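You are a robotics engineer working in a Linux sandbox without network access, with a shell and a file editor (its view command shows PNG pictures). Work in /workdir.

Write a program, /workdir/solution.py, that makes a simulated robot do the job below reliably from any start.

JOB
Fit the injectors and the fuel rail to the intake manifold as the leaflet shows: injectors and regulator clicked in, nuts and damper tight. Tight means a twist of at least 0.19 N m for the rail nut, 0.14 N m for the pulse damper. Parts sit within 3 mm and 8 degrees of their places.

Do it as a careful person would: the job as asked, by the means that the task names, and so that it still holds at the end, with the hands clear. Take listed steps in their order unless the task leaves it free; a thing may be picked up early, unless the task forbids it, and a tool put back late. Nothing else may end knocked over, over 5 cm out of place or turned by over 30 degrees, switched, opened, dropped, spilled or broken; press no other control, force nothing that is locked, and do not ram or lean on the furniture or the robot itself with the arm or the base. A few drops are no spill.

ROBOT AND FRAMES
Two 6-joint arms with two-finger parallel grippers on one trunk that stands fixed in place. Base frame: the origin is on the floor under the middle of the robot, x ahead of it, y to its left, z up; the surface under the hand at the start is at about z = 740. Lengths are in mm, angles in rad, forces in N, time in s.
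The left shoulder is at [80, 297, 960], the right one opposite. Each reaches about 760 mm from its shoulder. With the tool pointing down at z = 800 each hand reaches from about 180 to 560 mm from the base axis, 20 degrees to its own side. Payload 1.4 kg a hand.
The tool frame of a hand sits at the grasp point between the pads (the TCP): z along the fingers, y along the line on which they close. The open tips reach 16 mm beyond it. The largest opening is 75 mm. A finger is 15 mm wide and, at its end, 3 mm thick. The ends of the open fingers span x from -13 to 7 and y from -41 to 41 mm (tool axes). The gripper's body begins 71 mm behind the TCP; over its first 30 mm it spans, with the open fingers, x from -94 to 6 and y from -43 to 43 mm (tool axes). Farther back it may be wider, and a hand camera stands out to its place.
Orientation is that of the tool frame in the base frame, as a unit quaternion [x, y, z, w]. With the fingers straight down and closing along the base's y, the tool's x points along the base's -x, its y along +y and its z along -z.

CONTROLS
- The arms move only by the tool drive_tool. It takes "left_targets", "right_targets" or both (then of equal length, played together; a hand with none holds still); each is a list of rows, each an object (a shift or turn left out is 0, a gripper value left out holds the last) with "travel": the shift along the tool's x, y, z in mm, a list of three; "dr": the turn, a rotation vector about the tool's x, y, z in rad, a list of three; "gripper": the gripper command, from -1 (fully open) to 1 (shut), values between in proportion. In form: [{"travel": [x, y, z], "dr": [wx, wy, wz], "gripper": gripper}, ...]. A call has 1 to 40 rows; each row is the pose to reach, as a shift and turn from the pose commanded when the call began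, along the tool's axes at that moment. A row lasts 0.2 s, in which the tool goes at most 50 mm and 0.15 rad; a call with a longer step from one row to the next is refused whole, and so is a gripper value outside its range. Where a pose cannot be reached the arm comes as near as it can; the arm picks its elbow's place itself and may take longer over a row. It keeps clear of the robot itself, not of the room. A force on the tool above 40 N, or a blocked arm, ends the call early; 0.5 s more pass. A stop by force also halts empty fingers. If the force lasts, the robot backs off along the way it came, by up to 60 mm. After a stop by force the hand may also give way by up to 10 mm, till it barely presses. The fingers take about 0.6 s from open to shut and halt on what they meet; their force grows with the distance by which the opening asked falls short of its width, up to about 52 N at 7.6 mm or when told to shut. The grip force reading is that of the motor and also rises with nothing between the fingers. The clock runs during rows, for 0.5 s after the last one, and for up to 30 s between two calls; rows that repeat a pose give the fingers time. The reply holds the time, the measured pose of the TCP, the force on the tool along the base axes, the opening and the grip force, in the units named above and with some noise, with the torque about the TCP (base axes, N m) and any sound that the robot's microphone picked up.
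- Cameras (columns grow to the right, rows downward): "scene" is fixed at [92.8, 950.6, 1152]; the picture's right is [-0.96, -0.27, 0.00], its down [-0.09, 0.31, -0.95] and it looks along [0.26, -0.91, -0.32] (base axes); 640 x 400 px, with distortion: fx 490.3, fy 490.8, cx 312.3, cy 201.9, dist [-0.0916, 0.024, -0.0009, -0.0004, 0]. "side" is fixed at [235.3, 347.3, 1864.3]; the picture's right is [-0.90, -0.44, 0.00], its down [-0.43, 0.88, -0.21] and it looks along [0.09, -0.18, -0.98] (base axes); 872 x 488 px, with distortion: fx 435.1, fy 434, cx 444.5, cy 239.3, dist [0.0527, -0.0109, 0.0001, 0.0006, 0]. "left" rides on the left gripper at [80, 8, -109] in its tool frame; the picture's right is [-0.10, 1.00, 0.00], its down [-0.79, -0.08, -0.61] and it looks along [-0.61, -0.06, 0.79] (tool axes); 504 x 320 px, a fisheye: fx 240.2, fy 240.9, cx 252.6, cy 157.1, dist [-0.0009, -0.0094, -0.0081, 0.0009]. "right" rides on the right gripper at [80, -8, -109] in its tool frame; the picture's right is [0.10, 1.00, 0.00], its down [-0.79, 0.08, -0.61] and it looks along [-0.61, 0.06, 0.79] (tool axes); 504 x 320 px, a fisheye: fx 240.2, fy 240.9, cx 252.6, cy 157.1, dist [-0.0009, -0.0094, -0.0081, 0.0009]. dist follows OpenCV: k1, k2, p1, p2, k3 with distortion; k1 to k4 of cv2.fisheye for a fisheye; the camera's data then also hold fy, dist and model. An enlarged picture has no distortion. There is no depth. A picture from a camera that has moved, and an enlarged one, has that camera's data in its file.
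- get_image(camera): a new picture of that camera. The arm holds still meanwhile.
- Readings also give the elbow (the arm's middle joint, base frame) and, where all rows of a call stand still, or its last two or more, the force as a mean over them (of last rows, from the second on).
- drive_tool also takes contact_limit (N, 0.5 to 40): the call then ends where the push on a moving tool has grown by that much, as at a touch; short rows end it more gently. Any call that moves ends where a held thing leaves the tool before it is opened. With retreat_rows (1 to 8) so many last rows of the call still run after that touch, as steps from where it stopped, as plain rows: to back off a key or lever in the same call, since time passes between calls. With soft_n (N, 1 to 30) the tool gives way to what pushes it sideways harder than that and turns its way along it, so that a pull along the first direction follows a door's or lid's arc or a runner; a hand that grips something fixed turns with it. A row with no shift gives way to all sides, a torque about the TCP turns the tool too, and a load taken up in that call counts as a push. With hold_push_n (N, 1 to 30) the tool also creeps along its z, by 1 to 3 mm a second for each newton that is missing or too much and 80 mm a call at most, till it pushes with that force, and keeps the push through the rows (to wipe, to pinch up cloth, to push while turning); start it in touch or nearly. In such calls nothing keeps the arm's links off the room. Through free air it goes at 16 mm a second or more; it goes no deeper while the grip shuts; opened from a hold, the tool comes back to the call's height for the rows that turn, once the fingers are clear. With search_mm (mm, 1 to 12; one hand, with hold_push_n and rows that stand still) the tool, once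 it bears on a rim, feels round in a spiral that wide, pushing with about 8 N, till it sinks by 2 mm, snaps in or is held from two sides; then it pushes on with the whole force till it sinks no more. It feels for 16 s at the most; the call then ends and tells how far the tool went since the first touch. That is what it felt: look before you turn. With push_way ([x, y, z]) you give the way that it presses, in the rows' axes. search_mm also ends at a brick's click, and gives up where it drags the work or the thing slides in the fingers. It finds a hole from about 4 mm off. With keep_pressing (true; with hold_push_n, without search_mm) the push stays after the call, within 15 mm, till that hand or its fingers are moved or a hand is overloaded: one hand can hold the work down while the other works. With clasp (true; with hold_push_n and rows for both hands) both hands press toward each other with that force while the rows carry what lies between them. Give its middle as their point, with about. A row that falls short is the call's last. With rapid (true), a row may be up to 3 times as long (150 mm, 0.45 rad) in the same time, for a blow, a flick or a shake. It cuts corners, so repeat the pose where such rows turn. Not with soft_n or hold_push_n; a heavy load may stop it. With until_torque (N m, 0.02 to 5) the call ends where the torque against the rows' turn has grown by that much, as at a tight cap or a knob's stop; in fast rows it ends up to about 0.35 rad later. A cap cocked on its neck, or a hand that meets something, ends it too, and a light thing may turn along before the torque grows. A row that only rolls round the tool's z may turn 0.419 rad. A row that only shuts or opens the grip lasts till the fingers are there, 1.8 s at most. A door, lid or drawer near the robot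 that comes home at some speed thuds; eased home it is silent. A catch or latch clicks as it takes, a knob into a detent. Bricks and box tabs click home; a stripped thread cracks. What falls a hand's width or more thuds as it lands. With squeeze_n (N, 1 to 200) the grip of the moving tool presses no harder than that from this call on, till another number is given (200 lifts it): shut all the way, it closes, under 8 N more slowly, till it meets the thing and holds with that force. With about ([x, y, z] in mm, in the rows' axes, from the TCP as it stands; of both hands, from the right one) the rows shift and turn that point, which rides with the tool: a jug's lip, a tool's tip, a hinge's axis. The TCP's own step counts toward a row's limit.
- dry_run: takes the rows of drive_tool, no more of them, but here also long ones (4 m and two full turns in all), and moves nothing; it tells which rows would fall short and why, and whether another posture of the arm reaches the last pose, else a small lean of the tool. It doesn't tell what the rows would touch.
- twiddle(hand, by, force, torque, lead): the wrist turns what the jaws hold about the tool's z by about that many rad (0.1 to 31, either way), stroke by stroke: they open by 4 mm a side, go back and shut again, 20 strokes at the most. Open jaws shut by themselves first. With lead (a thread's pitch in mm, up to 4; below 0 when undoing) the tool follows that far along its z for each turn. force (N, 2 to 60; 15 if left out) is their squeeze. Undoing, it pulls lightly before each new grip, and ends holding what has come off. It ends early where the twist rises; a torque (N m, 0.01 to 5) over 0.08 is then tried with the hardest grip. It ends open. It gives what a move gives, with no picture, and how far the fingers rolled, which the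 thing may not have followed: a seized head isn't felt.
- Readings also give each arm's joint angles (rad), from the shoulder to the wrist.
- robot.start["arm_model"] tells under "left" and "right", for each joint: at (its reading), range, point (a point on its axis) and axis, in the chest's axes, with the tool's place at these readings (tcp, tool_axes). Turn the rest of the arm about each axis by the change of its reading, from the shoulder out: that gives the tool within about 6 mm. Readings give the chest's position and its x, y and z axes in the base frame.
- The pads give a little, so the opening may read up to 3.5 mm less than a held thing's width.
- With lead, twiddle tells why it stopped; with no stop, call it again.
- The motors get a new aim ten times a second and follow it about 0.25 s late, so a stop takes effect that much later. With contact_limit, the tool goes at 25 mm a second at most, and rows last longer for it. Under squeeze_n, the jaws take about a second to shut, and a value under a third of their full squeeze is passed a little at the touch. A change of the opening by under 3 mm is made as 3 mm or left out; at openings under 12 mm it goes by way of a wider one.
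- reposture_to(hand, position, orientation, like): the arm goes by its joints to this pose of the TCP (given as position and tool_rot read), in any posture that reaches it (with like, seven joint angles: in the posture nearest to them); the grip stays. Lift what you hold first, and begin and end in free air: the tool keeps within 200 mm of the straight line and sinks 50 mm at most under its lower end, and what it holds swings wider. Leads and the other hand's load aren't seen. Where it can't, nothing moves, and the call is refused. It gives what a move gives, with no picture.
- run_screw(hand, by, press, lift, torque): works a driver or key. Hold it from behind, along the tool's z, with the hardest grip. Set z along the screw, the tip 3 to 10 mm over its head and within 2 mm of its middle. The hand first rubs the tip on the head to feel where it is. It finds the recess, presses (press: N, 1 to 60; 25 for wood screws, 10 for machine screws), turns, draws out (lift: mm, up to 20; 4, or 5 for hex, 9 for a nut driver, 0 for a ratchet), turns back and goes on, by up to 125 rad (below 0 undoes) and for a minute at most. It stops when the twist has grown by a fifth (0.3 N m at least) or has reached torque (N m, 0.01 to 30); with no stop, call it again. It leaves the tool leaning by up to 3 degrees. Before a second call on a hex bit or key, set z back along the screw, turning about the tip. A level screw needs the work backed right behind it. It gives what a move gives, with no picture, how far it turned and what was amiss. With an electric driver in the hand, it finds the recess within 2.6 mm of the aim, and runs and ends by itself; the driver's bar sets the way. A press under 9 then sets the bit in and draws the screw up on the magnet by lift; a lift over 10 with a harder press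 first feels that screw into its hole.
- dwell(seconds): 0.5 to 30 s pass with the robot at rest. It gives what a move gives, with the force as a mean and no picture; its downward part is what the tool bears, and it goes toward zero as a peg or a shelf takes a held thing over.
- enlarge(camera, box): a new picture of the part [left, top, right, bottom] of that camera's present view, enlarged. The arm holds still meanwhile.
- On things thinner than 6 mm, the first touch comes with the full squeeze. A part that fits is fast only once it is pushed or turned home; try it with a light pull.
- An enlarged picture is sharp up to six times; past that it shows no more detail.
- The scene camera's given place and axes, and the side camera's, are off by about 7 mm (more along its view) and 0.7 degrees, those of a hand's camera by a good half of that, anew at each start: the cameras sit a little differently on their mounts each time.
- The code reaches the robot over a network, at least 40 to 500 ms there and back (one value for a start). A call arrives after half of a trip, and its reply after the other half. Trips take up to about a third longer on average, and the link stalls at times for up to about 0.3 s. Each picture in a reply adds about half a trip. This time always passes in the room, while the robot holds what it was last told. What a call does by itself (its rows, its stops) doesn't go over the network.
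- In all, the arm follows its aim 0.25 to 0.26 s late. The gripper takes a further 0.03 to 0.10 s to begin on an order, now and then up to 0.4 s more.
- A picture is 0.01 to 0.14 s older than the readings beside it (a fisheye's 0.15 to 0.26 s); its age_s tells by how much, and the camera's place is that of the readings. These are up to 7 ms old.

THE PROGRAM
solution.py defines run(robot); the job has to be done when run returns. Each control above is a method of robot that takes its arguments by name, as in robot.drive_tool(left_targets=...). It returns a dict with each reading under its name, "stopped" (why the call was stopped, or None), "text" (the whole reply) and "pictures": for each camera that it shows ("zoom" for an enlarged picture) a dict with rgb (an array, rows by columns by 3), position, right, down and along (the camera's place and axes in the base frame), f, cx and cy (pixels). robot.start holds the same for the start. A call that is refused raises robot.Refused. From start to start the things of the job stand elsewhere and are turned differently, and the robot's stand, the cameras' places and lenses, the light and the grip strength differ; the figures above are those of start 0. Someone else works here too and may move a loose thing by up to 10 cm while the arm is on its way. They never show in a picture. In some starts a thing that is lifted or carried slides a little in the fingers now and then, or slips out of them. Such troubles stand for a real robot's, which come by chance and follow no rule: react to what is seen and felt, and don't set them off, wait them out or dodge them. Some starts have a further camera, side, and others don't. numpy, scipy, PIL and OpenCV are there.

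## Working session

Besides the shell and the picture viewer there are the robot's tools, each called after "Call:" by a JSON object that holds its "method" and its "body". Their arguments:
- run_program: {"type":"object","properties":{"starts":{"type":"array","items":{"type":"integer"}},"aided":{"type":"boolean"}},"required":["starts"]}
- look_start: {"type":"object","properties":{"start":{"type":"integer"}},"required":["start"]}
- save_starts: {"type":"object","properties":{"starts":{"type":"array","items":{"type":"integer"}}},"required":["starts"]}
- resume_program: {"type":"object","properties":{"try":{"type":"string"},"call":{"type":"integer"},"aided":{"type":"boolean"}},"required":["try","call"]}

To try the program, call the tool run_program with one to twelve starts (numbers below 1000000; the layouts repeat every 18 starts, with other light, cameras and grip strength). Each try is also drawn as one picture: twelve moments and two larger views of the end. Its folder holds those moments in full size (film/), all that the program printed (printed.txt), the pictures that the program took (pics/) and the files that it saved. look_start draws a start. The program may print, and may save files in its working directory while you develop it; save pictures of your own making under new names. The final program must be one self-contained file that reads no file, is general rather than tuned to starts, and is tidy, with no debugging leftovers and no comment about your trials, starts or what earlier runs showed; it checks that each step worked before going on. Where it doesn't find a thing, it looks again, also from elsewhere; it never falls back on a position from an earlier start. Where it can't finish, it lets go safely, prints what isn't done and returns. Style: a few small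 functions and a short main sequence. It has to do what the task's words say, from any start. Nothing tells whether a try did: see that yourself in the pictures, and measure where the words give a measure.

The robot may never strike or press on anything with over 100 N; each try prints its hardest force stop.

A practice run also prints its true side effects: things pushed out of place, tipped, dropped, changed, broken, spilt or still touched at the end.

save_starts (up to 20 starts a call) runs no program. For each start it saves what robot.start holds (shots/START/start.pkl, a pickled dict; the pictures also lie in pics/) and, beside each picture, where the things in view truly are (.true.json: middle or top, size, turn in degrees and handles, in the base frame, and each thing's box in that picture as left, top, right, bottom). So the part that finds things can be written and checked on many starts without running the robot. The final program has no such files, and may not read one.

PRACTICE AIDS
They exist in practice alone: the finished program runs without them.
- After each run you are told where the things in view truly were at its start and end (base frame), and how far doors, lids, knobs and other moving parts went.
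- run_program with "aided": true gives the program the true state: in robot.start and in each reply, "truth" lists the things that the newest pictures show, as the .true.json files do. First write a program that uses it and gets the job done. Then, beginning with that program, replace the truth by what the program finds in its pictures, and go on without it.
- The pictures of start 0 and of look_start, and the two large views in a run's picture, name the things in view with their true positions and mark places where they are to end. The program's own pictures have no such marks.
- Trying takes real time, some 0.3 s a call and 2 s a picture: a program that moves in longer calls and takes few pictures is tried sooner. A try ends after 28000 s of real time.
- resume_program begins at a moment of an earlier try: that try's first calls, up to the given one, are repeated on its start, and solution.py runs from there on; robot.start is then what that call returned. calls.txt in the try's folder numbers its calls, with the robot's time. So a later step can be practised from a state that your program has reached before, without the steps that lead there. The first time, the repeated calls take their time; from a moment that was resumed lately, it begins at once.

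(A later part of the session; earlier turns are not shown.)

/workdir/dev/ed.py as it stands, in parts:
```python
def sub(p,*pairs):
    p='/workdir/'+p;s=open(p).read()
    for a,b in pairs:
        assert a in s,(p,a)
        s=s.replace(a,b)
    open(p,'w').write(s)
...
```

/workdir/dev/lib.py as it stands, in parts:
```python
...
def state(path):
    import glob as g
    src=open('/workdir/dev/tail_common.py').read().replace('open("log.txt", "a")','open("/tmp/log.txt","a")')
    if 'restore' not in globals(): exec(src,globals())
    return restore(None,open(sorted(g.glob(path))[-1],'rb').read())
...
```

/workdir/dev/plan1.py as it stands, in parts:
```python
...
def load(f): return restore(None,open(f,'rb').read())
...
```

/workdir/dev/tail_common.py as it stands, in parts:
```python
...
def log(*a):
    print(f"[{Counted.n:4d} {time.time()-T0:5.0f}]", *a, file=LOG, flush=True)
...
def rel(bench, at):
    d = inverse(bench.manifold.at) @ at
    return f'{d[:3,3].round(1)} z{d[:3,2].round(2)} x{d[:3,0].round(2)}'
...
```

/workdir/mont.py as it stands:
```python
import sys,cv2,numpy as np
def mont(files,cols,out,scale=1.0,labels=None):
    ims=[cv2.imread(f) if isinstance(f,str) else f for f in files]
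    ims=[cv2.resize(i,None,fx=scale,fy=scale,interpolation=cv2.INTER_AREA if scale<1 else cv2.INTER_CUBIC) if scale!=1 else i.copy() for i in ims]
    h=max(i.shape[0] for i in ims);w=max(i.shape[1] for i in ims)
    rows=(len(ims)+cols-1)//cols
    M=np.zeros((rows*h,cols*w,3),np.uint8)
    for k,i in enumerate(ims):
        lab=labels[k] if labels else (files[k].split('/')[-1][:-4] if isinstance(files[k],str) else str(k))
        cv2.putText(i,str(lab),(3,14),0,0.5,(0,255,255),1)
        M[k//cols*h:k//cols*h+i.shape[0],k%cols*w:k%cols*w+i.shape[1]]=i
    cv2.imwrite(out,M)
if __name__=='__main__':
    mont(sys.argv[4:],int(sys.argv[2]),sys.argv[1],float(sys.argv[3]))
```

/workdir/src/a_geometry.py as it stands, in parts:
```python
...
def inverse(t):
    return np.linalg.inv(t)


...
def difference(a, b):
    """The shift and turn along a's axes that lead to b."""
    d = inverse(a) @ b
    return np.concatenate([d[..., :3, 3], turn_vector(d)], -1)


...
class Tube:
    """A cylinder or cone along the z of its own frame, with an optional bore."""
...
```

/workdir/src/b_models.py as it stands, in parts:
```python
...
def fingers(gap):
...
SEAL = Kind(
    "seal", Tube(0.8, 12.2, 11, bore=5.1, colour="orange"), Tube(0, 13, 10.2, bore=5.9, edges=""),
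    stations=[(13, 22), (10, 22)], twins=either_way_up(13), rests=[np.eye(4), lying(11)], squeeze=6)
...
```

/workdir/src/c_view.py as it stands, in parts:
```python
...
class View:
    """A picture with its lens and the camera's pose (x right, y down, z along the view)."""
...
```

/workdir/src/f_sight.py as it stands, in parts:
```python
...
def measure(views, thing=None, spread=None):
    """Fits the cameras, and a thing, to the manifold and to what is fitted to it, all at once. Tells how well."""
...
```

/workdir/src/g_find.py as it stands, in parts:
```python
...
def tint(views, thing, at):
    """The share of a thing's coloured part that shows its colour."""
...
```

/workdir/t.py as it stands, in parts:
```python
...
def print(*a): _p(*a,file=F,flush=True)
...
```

```bash
cd /workdir && cat dev/trace.py dev/full.py dev/tail_common.py build.sh res.sh dev/lib.py; sed -n 28,130p runs/031_start1/log.txt | cut -c1-250
```

```text
B=[None];VW=[None]
def st(arm,tag=''):
    b=B[0];t=arm.load
    log('   ',tag,arm.side[0],'F',arm.force,'gap',arm.gap,('load '+rel(b,t.at)) if t else apply(inverse(b.manifold.at),apply(arm.at,PINCH)).round(1))
def tru(name):
    log('    truth',name,[(t['centre'],t['yaw'],t['tilt']) for t in (B[0].arms[0].robot.truth or []) if t['name']==name])
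def _ref(r,views,thing,*a,**k): VW[0]=(r[0],views)
traced('refine',_ref)
PRE=[None]
def _look(r,arm,thing,doubt):
    log('  look',arm.side,thing.kind.name,f'{VW[0][0]:.2f}','moved',(thing.middle-PRE[0]).round(1),rel(B[0],thing.at));snap(VW[0][1][-1],'look',[thing])
traced('look',_look,lambda arm,thing,d:PRE.__setitem__(0,thing.middle))
def _hold(r,arm):
    d=difference(PRE[0],arm.load.hold)*DEG;log('  hold',arm.side,f'{r or 0:.2f}',d.round(1),'gap',arm.gap);[snap(v,f'hold{i}') for i,v in enumerate(VW[0][1])]
traced('check_hold',_hold,lambda arm:PRE.__setitem__(0,arm.load.hold))
def _m0(views,thing=None,*a): PRE[0]=({v.arm:v.arm.at for v in views},thing and thing.hold,time.time());dump(views,thing)
def _m1(r,views,thing=None,*a):
    log('  measure',f'{r:.2f} {time.time()-PRE[0][2]:.1f}s',*[f'{a.side[0]}{(a.at[:3,3]-t[:3,3]).round(1)}' for a,t in PRE[0][0].items()],*([f'hold{(difference(PRE[0][1],thing.hold)*DEG).round(1)}'] if thing and thing.arm else []),rel(B[0],thing.at) if thing else '')
    [snap(v,f'm{i}') for i,v in enumerate(views) if v.model!='fisheye' or r<.5]
def dump(views,thing):
    os.makedirs('kv',exist_ok=True);save(B[0],'m','kv')
    pickle.dump((thing and B[0].things.index(thing),[dict(side=v.arm.side,rgb=cv2.imencode('.jpg',v.rgb,[cv2.IMWRITE_JPEG_QUALITY,97,cv2.IMWRITE_JPEG_SAMPLING_FACTOR,cv2.IMWRITE_JPEG_SAMPLING_FACTOR_444])[1],d={k:x for k,x in v.__dict__.items() if k not in('rgb','smooth','arm','hand')}) for v in views]),open(f'kv/{Counted.n:04d}_v.pkl','wb'))
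traced('measure',_m1,_m0)
def _gr(arm,thing,g,w):
    g=inverse(thing.kind.spine)@g;log('grip',arm.side,thing.kind.name,f'h{apply(g,PINCH)[2]:.0f} t{np.arccos(-g[2,2]):.2f}',rel(B[0],thing.at))
traced('grip',lambda r,arm,*a:st(arm,'gripped'),_gr)
def still(arm,n=3,**o):
    r=arm.robot.drive_tool(**{arm.side+'_targets':[{}]*n},**o);arm.note(r);return r
def way(arm): return (-arm.at[2,:3]).tolist()
_run=run
def run(robot):
    robot=Counted(robot);bench=B[0]=restore(robot,BLOB) if 'BLOB' in globals() else Bench(robot)
    try: body(bench)
    except Exception: log(traceback.format_exc());print(traceback.format_exc()[-300:])
    save(bench,'end')
def see(arm,t,size=70):
    measure([v for a in (arm,arm.other) for v in pictures(a,apply(t.at,STUDS+Z*20) if t.kind is RAIL else [t.middle],size)],t)
TN={SEAL:'injector seal',INJECTOR:'fuel injector',SPACER:'rail spacer',RAIL:'fuel rail',NUT:'rail nut',REGULATOR:'pressure regulator',DAMPER:'pulse damper'}
def near(t):
    c=[x for x in (B[0].arms[0].robot.truth or []) if x['name']==TN[t.kind]]
    if not c: return ''
    x=min(c,key=lambda x:norm(x['centre']-t.middle));return f"true {x['centre']} {x['yaw']} {x['tilt']}"
_push=Arm.push
def push_(arm,f,*a,**k):
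    r=_push(arm,f,*a,**k)
    if f>1: st(arm,f'push{f} {k or ""}')
    return r
Arm.push=push_
_press=Arm.press
def press_(arm,p,f):
    r=_press(arm,p,f);st(arm,f'press{f} {r}');return r
Arm.press=press_
traced('swing',lambda r,arm,t,g,by,*a,**k:by>0 and log('    swing',f'{by:.2f}',bool(r),apply(inverse(B[0].manifold.at),apply(arm.at,PINCH)).round(1),'Mz',arm.moment[2],'gap',arm.gap,f'z {t.at[2,3]-740:.1f}',near(t)))
traced('tighten',lambda r,arm,t,tq,room:log('    tighten',r,f'{tq:.2f} {room:.2f}',arm.moment[2],arm.gap,near(t)))
traced('best_strokes',lambda r,arm,*a:log('  strokes',arm.side,f'{r[0]:.2f}',len(r)>1 and (f't{np.arccos(-r[1][2,2]):.2f}',np.round(r[2:],2))))
traced('is_seated',lambda r,e,t,s:log('  seated',r,len(e),near(t)))
traced('fit_part',lambda r,b,s:(save(b,s.kind.name),log('FITTED',s.kind.name,f'{b.arms[0].robot.t:.0f}s')))
def _insp(r,bench,kind,place):
    log('inspect',kind.name,place.round(),f'{r[0]:.2f}',r[1] is not None and rel(bench,r[1]))
    if r[1] is not None: snap(LAST[0],f'insp_{kind.name}_{r[0]:.2f}',[Thing(kind,r[1])])
LAST=[None]
traced('close_view',lambda r,*a:r and LAST.__setitem__(0,r))
traced('inspect',_insp)
traced('find_large',lambda r,v,k:log('large',k.name,f'{r[0]:.2f}',r[1] is not None and rel(B[0],r[1])))
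traced('find_leaflet',lambda r,v,k:log('large leaflet',f'{r[0]:.2f}',r[1] is not None and rel(B[0],r[1])))
def _sv(r,b):
    log('SURVEY',{k.name:len(b.all(k)) for k in [*PARTS,*LARGE] if len(b.all(k))!=PARTS.get(k,1)},b.manifold.at[:3,3]);save(b,'survey')
traced('survey',_sv)
def _rc(b,t): log('TROUBLE',t,''.join(f' <{f.name}' for f in traceback.extract_tb(t.__traceback__)[::-1] if f.name!='g'));save(b,'trouble')
traced('recover',lambda r,*a:log('recovered',r),_rc)
traced('look_for',lambda *a:0,lambda b,k,n=None:log('LOOK_FOR',k.name,n))
traced('put_away',lambda *a:0,lambda b,a:log('PUT_AWAY',a.side))
traced('set_down',lambda *a:0,lambda a,p:log('SET_DOWN',a.side,rel(B[0],p)))
traced('press_flat',lambda *a:0,lambda a,p:log('PRESS_FLAT',a.side))
traced('line_up',lambda r,arm,*a:save(B[0],'lined'))
def body(b):
    try:
        if 'BLOB' not in globals(): survey(b)
        for s in STEPS: carry_out(b,s)
        log('ALL DONE')
    except Trouble as t: log('GAVE UP',t);print('GAVE UP',t)
    clear_hands(b)


# ================================================================ DEV ONLY
import pickle, time, traceback, base64, os
np.set_printoptions(suppress=True, precision=2, linewidth=190)
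LOG = open("log.txt", "a")
T0 = time.time()
DEG = np.array([1, 1, 1, 57.3, 57.3, 57.3])
class Counted:
    n = 0
    def __init__(self, robot): self.robot, self.start, self.Refused, self.t, self.truth, self.pics = robot, robot.start, robot.Refused, 0, robot.start.get('truth'), 0
    def __getattr__(self, name):
        def call(**k):
            Counted.n += 1
            r = getattr(self.robot, name)(**k)
            self.t = r.get('time_s', self.t); self.last = r
            if r.get('truth'): self.truth = r['truth']
            txt = r.get('text', '')
            if r.get('stopped') or 'sound' in txt or 'heard' in txt or 'click' in txt or 'thud' in txt or 'crack' in txt:
                log('   !!', name, r.get('stopped'), {a: b for a, b in r.items() if a.startswith('sound')}, [l for l in txt.split('\n') if not l.startswith(('left', 'right', 'chest', 'time'))][:4])
            return r
        return call
def log(*a):
    print(f"[{Counted.n:4d} {time.time()-T0:5.0f}]", *a, file=LOG, flush=True)
def truth(reply, name):
    return [t for t in (reply.get("truth") or []) if t["name"] == name]
KINDS = {k.name: k for k in list(globals().values()) if isinstance(k, Kind)}
def save(bench, tag, where='st'):
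    arms = [{k: v for k, v in a.__dict__.items() if k not in ('robot', 'things', 'other', 'load', 'reply', 'whole')} for a in bench.arms]
    lens = [{k: v for k, v in a.whole.__dict__.items() if k in ('model', 'dist', 'focal', 'centre', 'size')} for a in bench.arms]
    things = [dict({k: v for k, v in t.__dict__.items() if k not in ('shape',)}, kind=t.kind.name, arm=t.arm and t.arm.side) for t in bench.things]
    os.makedirs(where, exist_ok=True)
    pickle.dump((Counted.n, arms, lens, things), open(f'{where}/{Counted.n:04d}_{tag}.pkl', 'wb'))
def restore(robot, blob):
    n, arms, lens, things = pickle.loads(blob); Counted.n = n
    b = Bench.__new__(Bench); b.things, b.views, b.arms = [], [], []
    for d, l in zip(arms, lens):
        a = Arm.__new__(Arm); a.__dict__.update(d); a.robot, a.things, a.load = robot, b.things, None
        if len(a.error)>18: a.wander=a.error[18:];a.error=a.error[:18];a.doubt=a.doubt[:18,:18]
        a.whole = View.__new__(View); a.whole.__dict__.update(l); b.arms.append(a)
    b.arms[0].other, b.arms[1].other = b.arms[::-1]
    for d in things:
        t = Thing(KINDS[d['kind']], d['rest']); t.__dict__.update(d, kind=t.kind, arm=d['arm'] and b.arms[d['arm'] == 'right'])
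        if t.arm: t.arm.load = t
        b.things.append(t)
    b.manifold = b.things[0]
    if robot: [a.note(robot.start) for a in b.arms]
    return b
def draw(view, items, col=(0, 255, 255), step=1.0):
    im = view.rgb[..., ::-1].copy()
    for shape, T, screens in items:
        o = Outline(view, shape, inverse(view.at) @ T, screens, step)
        for x, y in o.origin.round().astype(int): im[y, x] = col
    return im
def snap(view, tag, things=None):
    os.makedirs('ov', exist_ok=True)
    ts = view.arm.things if things is None else things
    im = draw(view, [(t.shape, t.at, screens_for(view, t)) for t in ts] + [(view.hand[0][0], view.at @ view.hand[0][1], [])], step=1.0 if view.model != 'fisheye' else 3)
    cv2.imwrite(f'ov/{Counted.n:04d}_{tag.replace(" ", "_")}.jpg', im, [cv2.IMWRITE_JPEG_QUALITY, 92])
def rel(bench, at):
    d = inverse(bench.manifold.at) @ at
    return f'{d[:3,3].round(1)} z{d[:3,2].round(2)} x{d[:3,0].round(2)}'
def traced(name, after, before=None):
    f = globals()[name]
    def g(*a, **k):
        if before: before(*a, **k)
        try: r = f(*a, **k)
        except Trouble as e:
            if name in ('look', 'check_hold'): after(None, *a, **k)
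            raise
        after(r, *a, **k); return r
    globals()[name] = g
#!/bin/bash
cd /workdir
if [ -n "$1" ]; then cat src/*.py dev/tail_common.py "$@" > solution.py; else cat src/*.py > solution.py; fi
python3 -m py_compile solution.py && wc -l solution.py
#!/bin/bash
# res.sh state.pkl tail...
cd /workdir; f=$(ls $1 | tail -1); shift
python3 -c "import base64,sys;print('BLOB=base64.b64decode(%r)'%base64.b64encode(open('$f','rb').read()))" > /tmp/blob.py
./build.sh /tmp/blob.py dev/trace.py "$@"; echo $f
import glob,pickle,sys,os,json
sys.path.insert(0,'/workdir')
from mont import mont
for f in sorted(glob.glob('/workdir/src/*.py')): exec(compile(open(f).read(),f,'exec'))
np.set_printoptions(suppress=True,precision=2,linewidth=170)
def draw(view,items,im=None,k=1,col=(0,255,255),step=1.0,screens=()):
    if im is None: im=cv2.resize(view.rgb[...,::-1],None,fx=k,fy=k,interpolation=cv2.INTER_CUBIC) if k!=1 else view.rgb[...,::-1].copy()
    for shape,T in items:
        o=Outline(view,shape,inverse(view.at)@T,[(s,inverse(view.at)@t) for s,t in screens],step)
        for p in (o.origin+.5)*k-.5:
            x,y=int(round(p[0])),int(round(p[1]))
            if 0<=y<im.shape[0] and 0<=x<im.shape[1]: im[y,x]=col
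    return im
def tri(obs):
    A=np.zeros((3,3));b=np.zeros(3)
    for v,p in obs:
        r=v.rays([p])[0];M=np.eye(3)-np.outer(r,r);A+=M;b+=M@v.at[:3,3]
    x=np.linalg.solve(A,b)
    return x,[round(float(norm(v.project(x)-p)),1) for v,p in obs]
class Bag: pass
def load_rec(path):
    rec,man,TR=pickle.load(open(path,'rb'));out=[]
    for r in rec:
        v=View.__new__(View);v.__dict__.update(r['d']);v.rgb=cv2.imdecode(r['rgb'],1)
        v.smooth=cv2.GaussianBlur(np.log(v.rgb.astype(np.float32)+12),(0,0),.8)
        v.tag=r['tag'];v.hand=[(fingers(round(r['gap'])),inverse(r['mount']))];v.arm=Bag();v.arm.side=r['side'];v.arm.things=[];v.arm.mount=r['mount'];v.arm.other=Bag();v.arm.other.at=r['other'];v.arm.other.gap=75
        out.append(v)
    return out,man,TR
def state(path):
    import glob as g
    src=open('/workdir/dev/tail_common.py').read().replace('open("log.txt", "a")','open("/tmp/log.txt","a")')
    if 'restore' not in globals(): exec(src,globals())
    return restore(None,open(sorted(g.glob(path))[-1],'rb').read())
def pic(path,arm):
    d=json.load(open(path.replace('.png','.json')));d['rgb']=cv2.imread(path)[...,::-1]
    view=View(d);arm.set_read(view.given@inverse(arm.given_mount))
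    view.at,view.arm=arm.at@arm.mount,arm;view.hand=[(fingers(round(arm.gap)),inverse(arm.mount))]
    return view
[ 143   149] inspect injector [332. 171. 751.] 0.06 [-243.4  323.6   12.3] z[ 0.4  -0.91 -0.13] x[-0.91 -0.38 -0.18]
[ 144   151] inspect injector [330.  58. 751.] 0.14 [-214.9  184.8    5.6] z[-0.1  -1.    0.01] x[ 0.99 -0.1  -0.07]
[ 147   154] inspect injector [329.  12. 751.] 0.08 [-214.2  167.1    7.4] z[-0.12 -0.98  0.13] x[ 0.97 -0.09  0.21]
[ 147   154] SURVEY {'injector': 3, 'rail rest': 0} [538.22 -97.26 740.  ]
[ 147   156] grip left seal h13 t0.45 [-120.9  359.6   26.5] z[-0.01 -0.    1.  ] x[-1.    0.02 -0.01]
[ 151   159]   look left seal 0.79 moved [1.4 0.6 0.2] [-119.5  360.1   26.7] z[-0.01 -0.    1.  ] x[-1.    0.03 -0.01]
[ 157   161]   look left seal 0.75 moved [ 0.4 -0.8 -0.3] [-119.   359.3   26.5] z[-0.01  0.    1.  ] x[-1.    0.03 -0.01]
[ 163   163]     gripped l F [ 1.  -0.1 -0.3] gap 20.8 [-117.8  359.4   39.6]
[ 166   164]   hold left 0.68 [-0.   0.2 -0.7  0.3  0.1  0. ] gap 20.8
[ 174   172]   measure 0.68 0.2s l[-1.5  0.8 -0.3] r[ 1.6 -0.9 -2. ] hold[ 0.9 -1.2  0.8 -1.9  0.  -0. ] [ -2.5 133.1  60. ] z[-0.01 -0.03  1.  ] x[-1.    0.   -0.01]
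[ 185   180]   measure 0.66 0.2s l[ 0.1 -0.4 -0.2] r[-0.4 -0.1 -0. ] hold[ 0.1  0.  -0.   0.   0.3 -0.3] [  0.7 130.   50.1] z[-0.  0.  1.] x[-1.  0. -0.]
[ 196   186]   measure 0.68 0.3s l[-0.4 -1.   0.2] r[-0.2 -0.1  0.2] hold[ 0.1 -0.2  0.1  0.   0.3 -0.3] [ -0.1 130.2  49.2] z[-0.    0.01  1.  ] x[-1.    0.01 -0.  ]
[ 207   193]   measure 0.61 0.2s l[ 0.2  0.8 -0.4] r[-0.   0.1  0.1] hold[ 0.  -0.1 -0.2 -1.  -0.7 -0.1] [ -1.7 132.4  49. ] z[ 0.02 -0.02  1.  ] x[-1.    0.    0.02]
[ 218   199]   measure 0.66 0.2s l[ 1.1  1.  -0.6] r[ 0.2 -0.  -0.2] hold[ 0.3 -0.   0.5  1.6 -0.1  0.3] [  0.5 132.1  48.3] z[0.01 0.02 1.  ] x[-1.   -0.01  0.01]
[ 219   201]     push4  l F [-5.   3.1  6.1] gap 20.8 load [ -0.2 132.   44.9] z[0.   0.03 1.  ] x[-1. -0.  0.]
[ 220   203]     press4 False l F [-5.7  3.2  5.7] gap 20.8 load [ -0.9 131.5  44.2] z[0.01 0.04 1.  ] x[-1.    0.    0.01]
[ 221   204]     push3  l F [-6.1  4.5  5.9] gap 20.8 load [ -0.8 131.6  44.2] z[0.01 0.04 1.  ] x[-1.    0.    0.01]
[ 231   209]   measure 0.68 0.3s l[-1.1 -1.7  0.2] r[ 0.2  0.2 -0.2] [  0.  131.6  42.6] z[-0.01 -0.    1.  ] x[-1.    0.   -0.01]
[ 231   209]   seated True 2 true [525.0, 32.0, 789.0] -81.0 0
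[ 231   209] FITTED seal 375s
[ 232   212] grip right seal h13 t0.60 [-84.4 267.3  26. ] z[-0.  0.  1.] x[-1.  0. -0.]
[ 236   214]   look right seal 0.79 moved [1.9 1.8 3.7] [-82.5 269.1  29.7] z[-0.01 -0.01  1.  ] x[-1.    0.   -0.01]
[ 240   215]   look right seal 0.77 moved [ 0.7 -0.5  0. ] [-81.8 268.6  29.8] z[-0.01 -0.01  1.  ] x[-1.    0.   -0.01]
[ 244   217]     gripped r F [0.5 0.9 0.6] gap 20.8 [-81.1 268.4  42.9]
[ 247   219]   hold right 0.69 [-1.3 -1.7  2.2 -0.7  0.1 -0. ] gap 20.8
[ 256   233]   measure 0.66 0.2s r[ 2.3  0.6 -0.1] l[ 0.1  2.9 -0.8] hold[ 1.7  2.7  1.2  1.7 -0.1  0. ] [  -1.  -133.1   57.7] z[0.02 0.01 1.  ] x[-0.71  0.7   0.  ]
[ 267   241]   measure 0.52 0.3s r[ 0.  -0.3 -0.3] l[-0.1 -0.1 -0.1] hold[ 0.8  1.1 -2.1  6.6 -7.9 -0.3] [  -1.1 -132.2   46.4] z[ 0.18 -0.01  0.98] x[-0.7   0.7   0.13]
[ 278   249]   measure 0.61 0.2s r[ 0.1  1.3 -0.1] l[-0.1 -0.  -0.1] hold[-0.5 -0.8  2.3 -7.   7.2  0. ] [   2.7 -131.4   52.1] z[-0.18  0.    0.98] x[-0.7   0.7  -0.13]
[ 289   257]   measure 0.54 0.2s r[ 0.2 -1.2  0.2] l[-0.5 -0.3  0.1] hold[  1.8   0.4  -2.1  10.6 -10.5  -0.1] [  -1.3 -132.3   47.4] z[0.26 0.   0.97] x[-0.68  0.71  0.18]
[ 300   264]   measure 0.52 0.4s r[-0.2  0.8 -0.8] l[ 0.1 -0.1 -0.2] hold[ 1.2  1.   0.2  0.6 -0.8  0.1] [  -0.9 -131.8   49.5] z[0.01 0.   1.  ] x[-0.71  0.7   0.01]
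[ 301   266]     push4  r F [-2.5 -1.   6.6] gap 20.8 load [   3.6 -130.7   43.1] z[-0.01 -0.    1.  ] x[-0.71  0.7  -0.01]
[ 302   268]     press4 False r F [-4.7  0.   7.9] gap 20.8 load [   4.  -130.4   42.9] z[-0.01  0.    1.  ] x[-0.71  0.7  -0.01]
[ 303   269]     push3  r F [-5.2 -2.   8.3] gap 20.8 load [   4.1 -129.6   43.1] z[-0.02  0.    1.  ] x[-0.71  0.7  -0.01]
[ 313   275]   measure 0.68 0.7s r[-0.4 -1.2  0.1] l[ 0.5 -1.6 -1.2] [   7.7 -131.9   47.3] z[-0.61 -0.01  0.79] x[-0.57  0.71 -0.42]
[ 313   275]   seated False 2 true [529.0, -232.0, 793.0] -120.0 38
[ 313   275] TROUBLE the seal does not sit in its place  <fit_part <carry_out
[ 319   277] recovered None
[ 321   280] grip right seal h13 t0.00 [   7.7 -131.9   47.3] z[-0.61 -0.01  0.79] x[-0.57  0.71 -0.42]
[ 325   281]   look right seal 0.80 moved [ 0.1 -1.3 -0.1] [   7.9 -133.2   47.2] z[-0.61 -0.02  0.79] x[-0.57  0.71 -0.42]
[ 332   283]   look right seal 0.80 moved [ 0.7 -0.4  0.2] [   8.5 -133.6   47.4] z[-0.62 -0.01  0.79] x[-0.56  0.71 -0.43]
[ 336   285]     gripped r F [-0.7 -0.3  0.7] gap 20.5 [   0.1 -132.7   56.7]
[ 339   287]   hold right 0.75 [-0.9 -1.1 -0.7 -0.1  0.6 -0. ] gap 20.5
[ 348   296]   measure 0.67 0.2s r[-0.5  1.3  0.8] l[ 0.1 -0.3 -0.1] hold[ 0.7  1.2  2.1  0.3 -0.   0.1] [  -0.1 -128.8   62.3] z[-0. -0.  1.] x[0.71 0.71 0.  ]
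[ 359   303]   measure 0.67 0.2s r[ 0.2 -0.5  0.3] l[0.2 0.2 0.3] hold[ 0.1  0.1  0.   0.5 -0.3  0. ] [   0.7 -131.1   54. ] z[-0.   -0.01  1.  ] x[0.7  0.71 0.01]
[ 370   309]   measure 0.60 0.2s r[ 0.2 -1.4 -1.7] l[ 0.3 -0.1  0.4] hold[ 0.7  1.1 -1.7  5.2 -5.2  0. ] [  -0.1 -130.9   47.2] z[ 0.   -0.12  0.99] x[0.71 0.7  0.09]
[ 381   315]   measure 0.66 0.2s r[-0.4  1.7  1.3] l[-0.1 -0.1 -0.4] hold[-0.7 -0.8  1.7 -4.6  5.3 -0.2] [  -1.2 -130.8   52. ] z[0.01 0.12 0.99] x[ 0.7   0.7  -0.09]
[ 392   322]   measure 0.61 0.2s r[-0.1 -0.9 -1.7] l[ 0.3  0.  -0. ] hold[ 0.9  1.5 -0.1  5.2 -3.8 -0. ] [  -0.3 -129.9   48.6] z[ 0.01 -0.1   0.99] x[0.71 0.7  0.06]
[ 403   328]   measure 0.64 0.2s r[-0.2  1.5  1.1] l[-0.2  0.1 -0.2] hold[-0.8 -1.1  0.4 -4.2  3.5 -0.1] [  -0.2 -131.1   51.4] z[-0.01  0.09  1.  ] x[ 0.7   0.71 -0.05]
[ 404   330]     push4  r F [-0.4 -0.3  4.3] gap 20.5 load [   0.4 -132.6   42.1] z[-0.01  0.09  1.  ] x[ 0.71  0.71 -0.06]
[ 405   332]     press4 False r F [-3.7  0.1  4.8] gap 20.5 load [   0.3 -132.4   41.8] z[-0.01  0.09  1.  ] x[ 0.7   0.71 -0.05]
[ 406   333]     push3  r F [-3.3 -0.5  6. ] gap 20.5 load [   0.4 -132.6   41.9] z[-0.01  0.09  1.  ] x[ 0.7   0.71 -0.05]
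[ 416   338]   measure 0.70 0.2s r[ 0.  -1.1 -0.2] l[-0.2  0.1  0.3] [   0.5 -131.6   44.2] z[-0.05 -0.13  0.99] x[0.7  0.71 0.13]
[ 416   339]   seated False 2 true [525.0, -232.0, 791.0] 145.0 9
[ 416   339] PRESS_FLAT right
[ 420   341]     push10  r F [ 1.4  0.6 10.9] gap 5.2 [   4.1 -124.    58.3]
[ 428   345]   measure 0.73 0.3s r[ 0.4 -0.4 -0.5] l[ 0.2 -0.1 -0. ] [   0.2 -132.2   42.7] z[ 0.01 -0.01  1.  ] x[ 0.7   0.71 -0.  ]
[ 428   345]   seated True 2 true [525.0, -232.0, 789.0] 145.0 0
[ 428   345] FITTED seal 611s
[ 430   348] grip right seal h13 t0.60 [-112.4  295.8   25.9] z[-0.01  0.    1.  ] x[-1.    0.03 -0.01]
[ 435   351]   look right seal 0.79 moved [1.4 1.5 2.2] [-111.   297.4   28.1] z[-0.01 -0.01  1.  ] x[-1.    0.02 -0.01]
[ 442   353]   look right seal 0.76 moved [0.2 0.6 0.8] [-110.8  298.    28.9] z[-0.   -0.01  1.  ] x[-1.    0.02 -0.  ]
[ 445   355]     gripped r F [-1.4 -2.4  0.2] gap 20.0 [-110.8  298.    41.8]
[ 448   357]   hold right 0.54 [ 0.1 -0.8 -0.4  0.9 -1.2 -0.1] gap 20.0
[ 456   366]   measure 0.61 0.3s r[ 0.7 -0.6 -0.3] l[-0.7 -0.2  0.5] hold[ 1.   2.1  1.   0.2  0.3 -0.1] [ -3.3 -44.8  60.3] z[-0.  0.  1.] x[-0.87  0.5  -0.  ]
[ 467   372]   measure 0.57 0.3s r[-0.4  1.2  0. ] l[-0.1  0.  -0.1] hold[ 0.3  0.1  0.1  2.3 -2.5 -0.1] [  0.6 -42.2  50.8] z[0.06 0.01 1.  ] x[-0.87  0.5   0.05]
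[ 478   379]   measure 0.60 0.2s r[0.  0.4 0.1] l[ 0.1 -0.  -0.1] hold[-0.2 -0.4 -0.  -3.2  2.1  0.3] [  3.  -42.8  52. ] z[-0.06 -0.03  1.  ] x[-0.87  0.49 -0.04]
[ 487   385]   measure 0.60 0.3s r[ 0.3 -1.3 -0.1] l[-0.4  0.4  0.1] hold[ 0.3  0.2  0.1  0.2 -0.9 -0.1] [  0.9 -45.4  49.3] z[ 0.02 -0.    1.  ] x[-0.86  0.51  0.02]
[ 498   391]   measure 0.57 0.2s r[0.  0.3 0. ] l[ 0.1 -0.1  0. ] hold[ 0.2  0.1  0.1  0.7 -0.8 -0. ] [  0.9 -44.4  49.9] z[0.01 0.   1.  ] x[-0.87  0.5   0.01]
[ 500   394]     push4  r F [-4.5 -2.1  8.6] gap 20.0 load [ -0.6 -44.5  43. ] z[0.02 0.   1.  ] x[-0.87  0.5   0.01]
[ 501   396]     press4 False r F [-6.5 -2.3  5.2] gap 19.8 load [ -0.6 -44.   43.2] z[ 0.02 -0.    1.  ] x[-0.87  0.5   0.02]
[ 502   396]     push3  r F [-5.5 -2.   6.3] gap 20.0 load [ -0.6 -44.   43.3] z[ 0.02 -0.    1.  ] x[-0.87  0.5   0.02]
[ 513   403]   measure 0.63 0.3s r[-0.6  0.7 -0.1] l[-0.7 -0.2  0.2] [  0.9 -44.1  44.2] z[-0.16  0.01  0.99] x[-0.85  0.5  -0.15]
[ 513   403]   seated False 1 true [525.0, -144.0, 791.0] -116.0 9
[ 513   403] PRESS_FLAT right
[ 520   405]     push10  r F [-1.5 -2.1  4.5] gap 6.0 [ 10.1 -47.1  55. ]
[ 529   411]   measure 0.46 1.4s r[0.4 0.1 0.1] l[ 0.6  0.3 -0.7] [  4.4 -42.   39.6] z[-0.4  -0.06  0.92] x[-0.8   0.51 -0.32]
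[ 529   411]   seated False 1 true [525.0, -143.0, 794.0] -133.0 89
[ 529   411] PRESS_FLAT right
[ 536   415]     push10  r F [1.2 1.8 5.8] gap 6.0 [ 14.7 -37.6  56. ]
[ 545   420]   measure 0.51 0.3s r[-0.2 -0.1  0. ] l[ 0.  -0.9  0.8] [  2.3 -44.1  36.8] z[-0.22  0.04  0.97] x[-0.83  0.51 -0.21]
[ 545   420]   seated False 1 true [525.0, -232.0, 789.0] 145.0 0
[ 545   420] PRESS_FLAT right
[ 552   422]     push10  r F [-6.3 -2.4  8.9] gap 6.0 [  5.5 -47.4  54.2]
[ 554   423] TROUBLE the seal does not sit in its place  <fit_part <carry_out
[ 560   425] recovered None
[ 561   426] grip left seal h13 t0.60 [-92.6 330.9  26.1] z[-0.01 -0.    1.  ] x[-1.    0.01 -0.01]
[ 565   428]   look left seal 0.79 moved [-1.7  1.4  0.2] [-94.3 332.3  26.3] z[-0.01  0.    1.  ] x[-1.    0.01 -0.01]
[ 569   430]   look left seal 0.74 moved [-0.1 -2.  -0.5] [-94.4 330.4  25.8] z[-0. -0.  1.] x[-1.  0. -0.]
[ 571   430]     gripped l F [-0.6 -0.3 -0.4] gap 19.8 [-93.8 331.   38.3]
[ 574   432]   hold left 0.62 [-0.7  0.6  0.  -0.2  0.2 -0. ] gap 19.8
[ 582   440]   measure 0.54 0.3s l[ 0.7  0.5 -1.4] r[ 1.4 -0.7  0.4] hold[ 3.3 -2.4  1.2 -3.4 -5.7  0.2] [-3.9 42.3 56.9] z[0.11 0.03 0.99] x[-0.71 -0.7   0.1 ]
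[ 593   447]   measure 0.53 0.2s l[-1.2 -2.3  0.4] r[ 0.3  0.5 -0.2] hold[ 0.4 -0.2  0.1  0.1 -0.4 -0. ] [-0.1 41.  53.1] z[0.01 0.01 1.  ] x[-0.71 -0.7   0.01]
[ 604   453]   measure 0.56 0.2s l[ 0.4  0.  -0.2] r[-0.1  0.1 -0. ] hold[ 0.3 -0.1  0.1  0.5 -0.4 -0.1] [ 0.5 43.3 52.6] z[0.   0.01 1.  ] x[-0.71 -0.7   0.01]
[ 615   460]   measure 0.55 0.3s l[ 0.7  1.  -0.1] r[-0.   0.1 -0.1] hold[-1.2 -0.1 -0.2 -0.6  2.   0.1] [ 3.4 45.5 51. ] z[-0.02 -0.03  1.  ] x[-0.7  -0.71 -0.04]
[ 625   467]   measure 0.54 0.3s l[-0.9 -0.9 -0.1] r[0.4 0.1 0.3] hold[-0.4 -0.8 -2.2 -7.9 -2.4 -0.9] [-0.6 43.6 47.1] z[ 0.13 -0.07  0.99] x[-0.72 -0.7   0.05]
[ 626   469]     push4  l F [-3.   0.8  7.4] gap 19.8 load [ 0.  44.6 40.4] z[ 0.12 -0.07  0.99] x[-0.71 -0.7   0.04]
[ 627   471]     press4 False l F [ 1.6 -2.3  5.7] gap 19.8 load [ 0.2 44.5 41.2] z[ 0.12 -0.07  0.99] x[-0.71 -0.7   0.03]
[ 628   472]     push3  l F [-1.2  0.   5.4] gap 19.8 load [ 0.  44.6 40.8] z[ 0.12 -0.07  0.99] x[-0.71 -0.7   0.03]
[ 638   478]   measure 0.70 0.3s l[1.8 2.  0.3] r[0.3 0.  0.3] [ 0.3 43.7 42.4] z[ 0.   -0.01  1.  ] x[-0.72 -0.7  -0.  ]
[ 638   478]   seated True 2 true [525.0, -56.0, 789.0] -37.0 0
[ 638   478] FITTED seal 871s
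[ 638   478] TROUBLE there is no way to bring the seal to its place  <fetch <fit_part <carry_out
[ 644   481] recovered None
```

```bash
cd /workdir && ls runs/031_start1/ov | tr '\n' ' ' | cut -c1-2500; python3 mont.py /tmp/m.png 4 0.55 runs/031_start1/ov/0256_m*.jpg runs/031_start1/ov/0267_m*.jpg runs/031_start1/ov/0278_m*.jpg runs/031_start1/ov/0289_m*.jpg
```

```text
0021_m1.jpg 0025_m1.jpg 0029_m1.jpg 0052_m1.jpg 0057_m1.jpg 0061_m1.jpg 0080_insp_nut_driver_0.60.jpg 0083_insp_spacer_0.70.jpg 0086_insp_spacer_0.69.jpg 0089_insp_nut_0.72.jpg 0092_insp_nut_0.69.jpg 0095_insp_damper_0.62.jpg 0099_insp_regulator_0.66.jpg 0103_insp_seal_0.81.jpg 0104_insp_seal_0.80.jpg 0105_insp_seal_0.79.jpg 0106_insp_seal_0.79.jpg 0112_insp_injector_0.59.jpg 0118_insp_injector_0.61.jpg 0125_insp_injector_0.60.jpg 0135_insp_injector_0.48.jpg 0139_insp_injector_0.12.jpg 0143_insp_injector_0.06.jpg 0144_insp_injector_0.14.jpg 0147_insp_injector_0.08.jpg 0151_look.jpg 0157_look.jpg 0166_hold0.jpg 0174_m1.jpg 0174_m3.jpg 0185_m1.jpg 0185_m3.jpg 0196_m1.jpg 0196_m3.jpg 0207_m1.jpg 0207_m3.jpg 0218_m1.jpg 0218_m3.jpg 0231_m1.jpg 0231_m3.jpg 0236_look.jpg 0240_look.jpg 0247_hold0.jpg 0256_m1.jpg 0256_m3.jpg 0267_m1.jpg 0267_m3.jpg 0278_m1.jpg 0278_m3.jpg 0289_m1.jpg 0289_m3.jpg 0300_m1.jpg 0300_m3.jpg 0313_m1.jpg 0313_m3.jpg 0325_look.jpg 0332_look.jpg 0339_hold0.jpg 0348_m1.jpg 0348_m3.jpg 0359_m1.jpg 0359_m3.jpg 0370_m1.jpg 0370_m3.jpg 0381_m1.jpg 0381_m3.jpg 0392_m1.jpg 0392_m3.jpg 0403_m1.jpg 0403_m3.jpg 0416_m1.jpg 0416_m3.jpg 0428_m1.jpg 0428_m3.jpg 0435_look.jpg 0442_look.jpg 0448_hold0.jpg 0456_m1.jpg 0456_m3.jpg 0467_m1.jpg 0467_m3.jpg 0478_m1.jpg 0478_m3.jpg 0487_m1.jpg 0487_m3.jpg 0498_m1.jpg 0498_m3.jpg 0513_m1.jpg 0513_m3.jpg 0529_m0.jpg 0529_m1.jpg 0529_m2.jpg 0529_m3.jpg 0545_m1.jpg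 0545_m3.jpg 0565_look.jpg 0569_look.jpg 0574_hold0.jpg 0582_m1.jpg 0582_m3.jpg 0593_m1.jpg 0593_m3.jpg 0604_m1.jpg 0604_m3.jpg 0615_m1.jpg 0615_m3.jpg 0625_m1.jpg 0625_m3.jpg 0638_m1.jpg 0638_m3.jpg 
```

View /tmp/m.png

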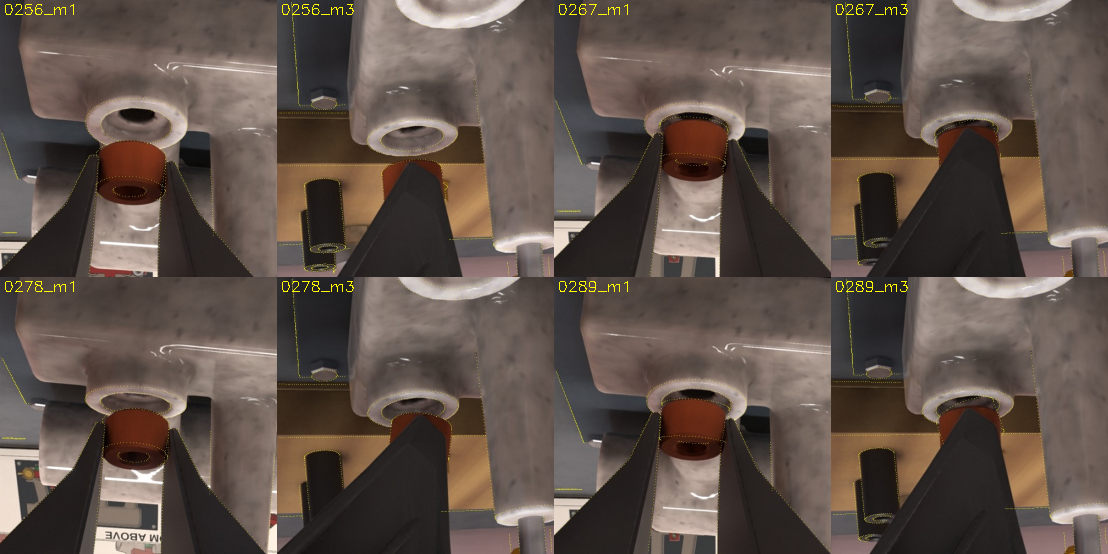

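```bash
cd /workdir && python3 - <<'E'
import cv2,numpy as np
ims=[]
for n in ['0256','0267','0278','0289']:
    row=[]
    for m in ['m1','m3']:
        im=cv2.imread(f'runs/031_start1/ov/{n}_{m}.jpg');h,w=im.shape[:2]
        row.append(cv2.resize(im[int(h*.3):int(h*.8),int(w*.25):int(w*.75)],(380,380),interpolation=cv2.INTER_CUBIC))
    ims.append(np.vstack(row))
cv2.imwrite('/tmp/m.png',np.hstack(ims))
E
```

```text
(no output)
```

View /tmp/m.png

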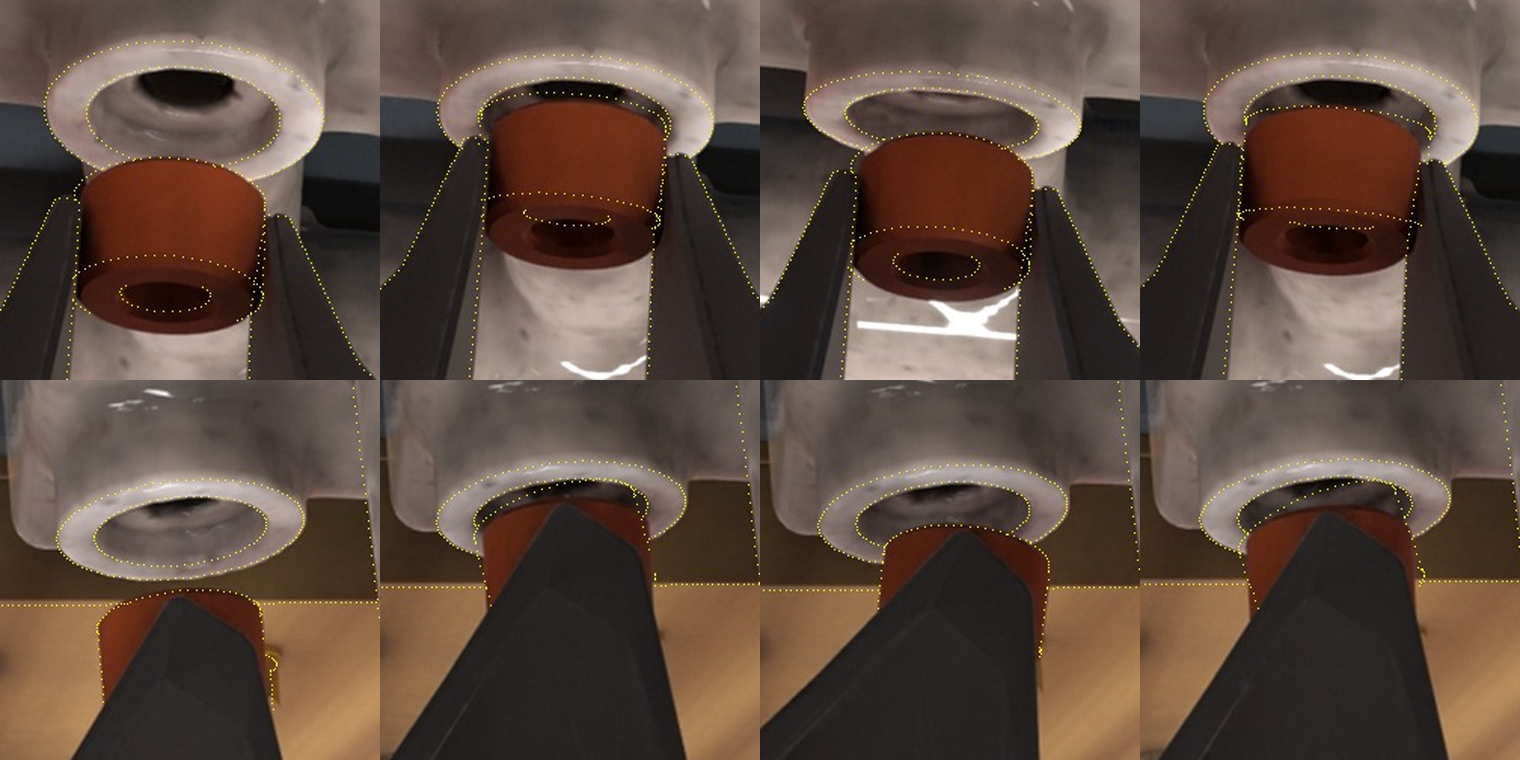

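```bash
cd /workdir && ls -t dev | head -20; cat dev/ed.py; grep -l "_v.pkl" dev/*.py
```

```text
full.py
tail_common.py
trace.py
e7.py
d1.py
lib.py
e6.py
f4.py
f2.py
f3.py
e5.py
e4.py
e3.py
e2.py
k3.py
e1.py
ed.py
plan1.py
prof.py
t_survey.py
def sub(p,*pairs):
    p='/workdir/'+p;s=open(p).read()
    for a,b in pairs:
        assert a in s,(p,a)
        s=s.replace(a,b)
    open(p,'w').write(s)
def func(p,name,new):
    import re
    p='/workdir/'+p;s=open(p).read()
    m=re.search(r'^( *)(def|class) '+name+r'\b.*\n(?:(?:\1 +.*)?\n)*',s,re.M);assert m,name
    tail=len(m.group(0))-len(m.group(0).rstrip('\n'))
    open(p,'w').write(s[:m.start()]+(new.strip('\n')+'\n'*tail if new.strip() else '')+s[m.end():])
dev/trace.py
```

```bash
cd /workdir && cat >> dev/lib.py <<'E'
def kv(run,n):
    b=state(f'{run}/kv/{n:04d}_m.pkl');i,vs=pickle.load(open(f'{run}/kv/{n:04d}_v.pkl','rb'));out=[]
    for r in vs:
        v=View.__new__(View);v.__dict__.update(r['d']);v.rgb=cv2.imdecode(r['rgb'],1)
        v.smooth=cv2.GaussianBlur(np.log(v.rgb.astype(np.float32)+12),(0,0),.8)
        v.arm=b.arms[r['side']=='right'];v.hand=[(fingers(round(v.arm.gap)),inverse(v.arm.mount))];out.append(v)
    return b,(b.things[i] if i else None),out
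def kvs(run): return sorted(int(os.path.basename(f)[:4]) for f in glob.glob(run+'/kv/*_v.pkl'))
E
cat > dev/m1.py <<'E'
import sys;sys.path.insert(0,'dev')
from lib import *
import lib,time
run=sys.argv[1]
for n in kvs(run):
    if len(sys.argv)>2 and not int(sys.argv[2])<=n<=int(sys.argv[3]): continue
    b,t,vs=kv(run,n)
    if not t: continue
    h=t.hold;t0=time.time()
    r=measure(vs,t,None if t.arm else [2,2,3,.1,.1,.05])
    print(n,t.kind.name,f'{r:.2f} {time.time()-t0:.1f}s',(difference(h,t.hold)*lib.DEG).round(1) if t.arm else '',lib.rel(b,t.at)[:45],f'tint {tint(vs,t,t.at):.2f}')
E
python3 - <<'E'
import sys;sys.path.insert(0,'dev')
from ed import *
sub('src/b_models.py',('''Tube(0.8, 12.2, 11, bore=5.1, colour="orange"), Tube(0, 13, 10.2, bore=5.9, edges=""),''','''Tube(0.8, 12.2, 11, bore=5.1, colour="orange"), Tube(0, 13, 10.2, bore=5.9, edges="01"),'''))
E
OMP_NUM_THREADS=1 python3 dev/m1.py runs/031_start1
```

```text
174 seal 0.68 0.2s [ 0.9 -1.2  0.8 -1.8 -0.4  0. ] [ -2.6 133.2  59.9] z[ 0.   -0.03  1.  ] x[-1 tint 0.48
185 seal 0.66 0.2s [ 0.1 -0.1 -0.1 -0.2 -0.3 -0.1] [  0.7 130.1  50.1] z[ 0.01 -0.    1.  ] x[-1 tint 0.48
196 seal 0.64 0.3s [ 0.2 -0.3 -0.1 -0.9 -1.1 -0.2] [ -0.1 130.1  48.8] z[ 0.02 -0.01  1.  ] x[-1 tint 0.52
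207 seal 0.63 0.3s [-0.6  0.6 -0.6 -0.   0.1 -0.2] [ -0.9 131.2  47.9] z[ 0.01 -0.    1.  ] x[-1 tint 0.53
218 seal 0.64 0.2s [ 0.2 -0.1  0.3  0.7 -0.5  0.2] [  0.6 132.   47.8] z[0.01 0.01 1.  ] x[-1.   tint 0.51
231 seal 0.64 0.4s  [ -0.1 131.6  42.7] z[-0. -0.  1.] x[-1.  0.  tint 0.75
256 seal 0.66 0.3s [ 1.7  2.6  1.2  2.1 -0.5  0.1] [  -1.  -133.1   57.8] z[0.03 0.01 1.  ] x[-0 tint 0.45
267 seal 0.57 0.3s [-0.2 -0.3 -0.5  2.8 -1.7  0.1] [   0.7 -131.8   47.8] z[0.05 0.02 1.  ] x[-0 tint 0.47
278 seal 0.64 0.2s [-0.2 -1.3  2.3 -7.   6.6  0.3] [   2.6 -130.9   52.4] z[-0.17 -0.    0.99] x tint 0.37
289 seal 0.59 0.3s [ 0.3 -0.2  0.   0.8  0.3  0.1] [   0.3 -132.9   49.2] z[0.01 0.01 1.  ] x[-0 tint 0.48
300 seal 0.63 0.3s [-1.5 -0.2  2.5 -9.9 10.4 -0.2] [   1.4 -132.8   52. ] z[-0.25  0.01  0.97] x tint 0.32
313 seal 0.66 0.3s  [   7.5 -131.8   47.3] z[-0.6  -0.02  0.8 ] x tint 0.60
348 seal 0.64 0.3s [ 0.8  1.4  2.3  0.6 -0.  -0. ] [  -0.2 -128.7   62.5] z[ 0. -0.  1.] x[0.71  tint 0.79
359 seal 0.67 0.3s [ 0.1  0.3  0.3  0.9 -0.3  0.1] [   0.5 -130.9   54.1] z[ 0.   -0.01  1.  ] x tint 0.77
370 seal 0.56 0.3s [ 1.   1.5 -1.4  6.3 -5.7  0.1] [  -0.2 -130.5   47.4] z[ 0.01 -0.14  0.99] x tint 0.72
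381 seal 0.56 0.3s [-1.  -1.7  0.5 -5.8  3.8  0.2] [  -0.7 -132.3   49.2] z[-0.02  0.12  0.99] x tint 0.69
392 seal 0.58 0.3s [ 0.8  1.2 -1.1  5.3 -4.6  0.1] [  -0.2 -130.3   47.4] z[ 0.01 -0.12  0.99] x tint 0.71
403 seal 0.62 0.3s [-0.9 -1.4  0.3 -4.4  3.7  0. ] [  -0.1 -131.2   51.5] z[-0.01  0.09  1.  ] x tint 0.69
416 seal 0.67 0.3s  [   0.4 -131.4   44.3] z[-0.05 -0.14  0.99] x tint 0.85
428 seal 0.68 0.3s  [   0.2 -132.2   42.8] z[ 0.01 -0.01  1.  ] x tint 0.82
456 seal 0.65 0.3s [0.8 2.2 1.  1.  0.2 0.2] [ -3.3 -45.1  60.3] z[0.01 0.01 1.  ] x[-0.87 tint 0.42
467 seal 0.54 0.3s [ 0.2  0.1 -0.6  5.2 -3.4  0. ] [  0.7 -42.3  50.1] z[0.1  0.05 0.99] x[-0.87 tint 0.44
478 seal 0.63 0.4s [-0.6 -0.2 -0.2 -2.   2.2 -0.1] [  3.1 -43.2  52. ] z[-0.05 -0.01  1.  ] x[-0 tint 0.43
487 seal 0.52 0.3s [ 0.5 -0.2 -1.3  6.6 -3.5 -0.1] [  1.  -44.8  47.7] z[0.11 0.07 0.99] x[-0.86 tint 0.49
498 seal 0.53 0.3s [ 0.2  0.2 -0.7  5.6 -3.2  0. ] [  0.8 -44.5  49.2] z[0.09 0.06 0.99] x[-0.86 tint 0.42
513 seal 0.63 0.3s  [  0.8 -44.   44.3] z[-0.16  0.01  0.99] x[-0 tint 0.84
529 seal 0.43 1.7s  [  7.8 -41.7  39.3] z[-0.59 -0.03  0.81] x[-0 tint 0.43
545 seal 0.50 1.5s  [  2.4 -43.9  36.8] z[-0.26  0.02  0.96] x[-0 tint 0.00
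582 seal 0.60 0.4s [ 2.  -2.   1.  -0.8 -1.5  0.1] [-2.8 43.  56.7] z[0.02 0.01 1.  ] x[-0.71 -0 tint 0.64
593 seal 0.57 0.3s [-0.7  0.1  0.1  2.8  3.7 -0. ] [ 0.8 41.6 53.1] z[-0.07 -0.01  1.  ] x[-0.71 tint 0.58
604 seal 0.59 0.3s [-0.2  0.3  0.2  3.4  2.9  0. ] [ 1.2 43.5 52.8] z[-0.08  0.01  1.  ] x[-0.71 tint 0.58
615 seal 0.58 0.3s [-1.7 -0.   0.   1.6  5.1  0. ] [ 3.7 45.8 51.2] z[-0.09 -0.04  0.99] x[-0.7  tint 0.56
625 seal 0.58 0.2s [0.2 0.8 0.2 3.2 2.1 0.1] [ 0.1 42.1 49.5] z[-0.07  0.02  1.  ] x[-0.71 tint 0.57
638 seal 0.66 0.3s  [ 0.2 43.6 42.4] z[0.02 0.01 1.  ] x[-0.71 -0 tint 0.78
```

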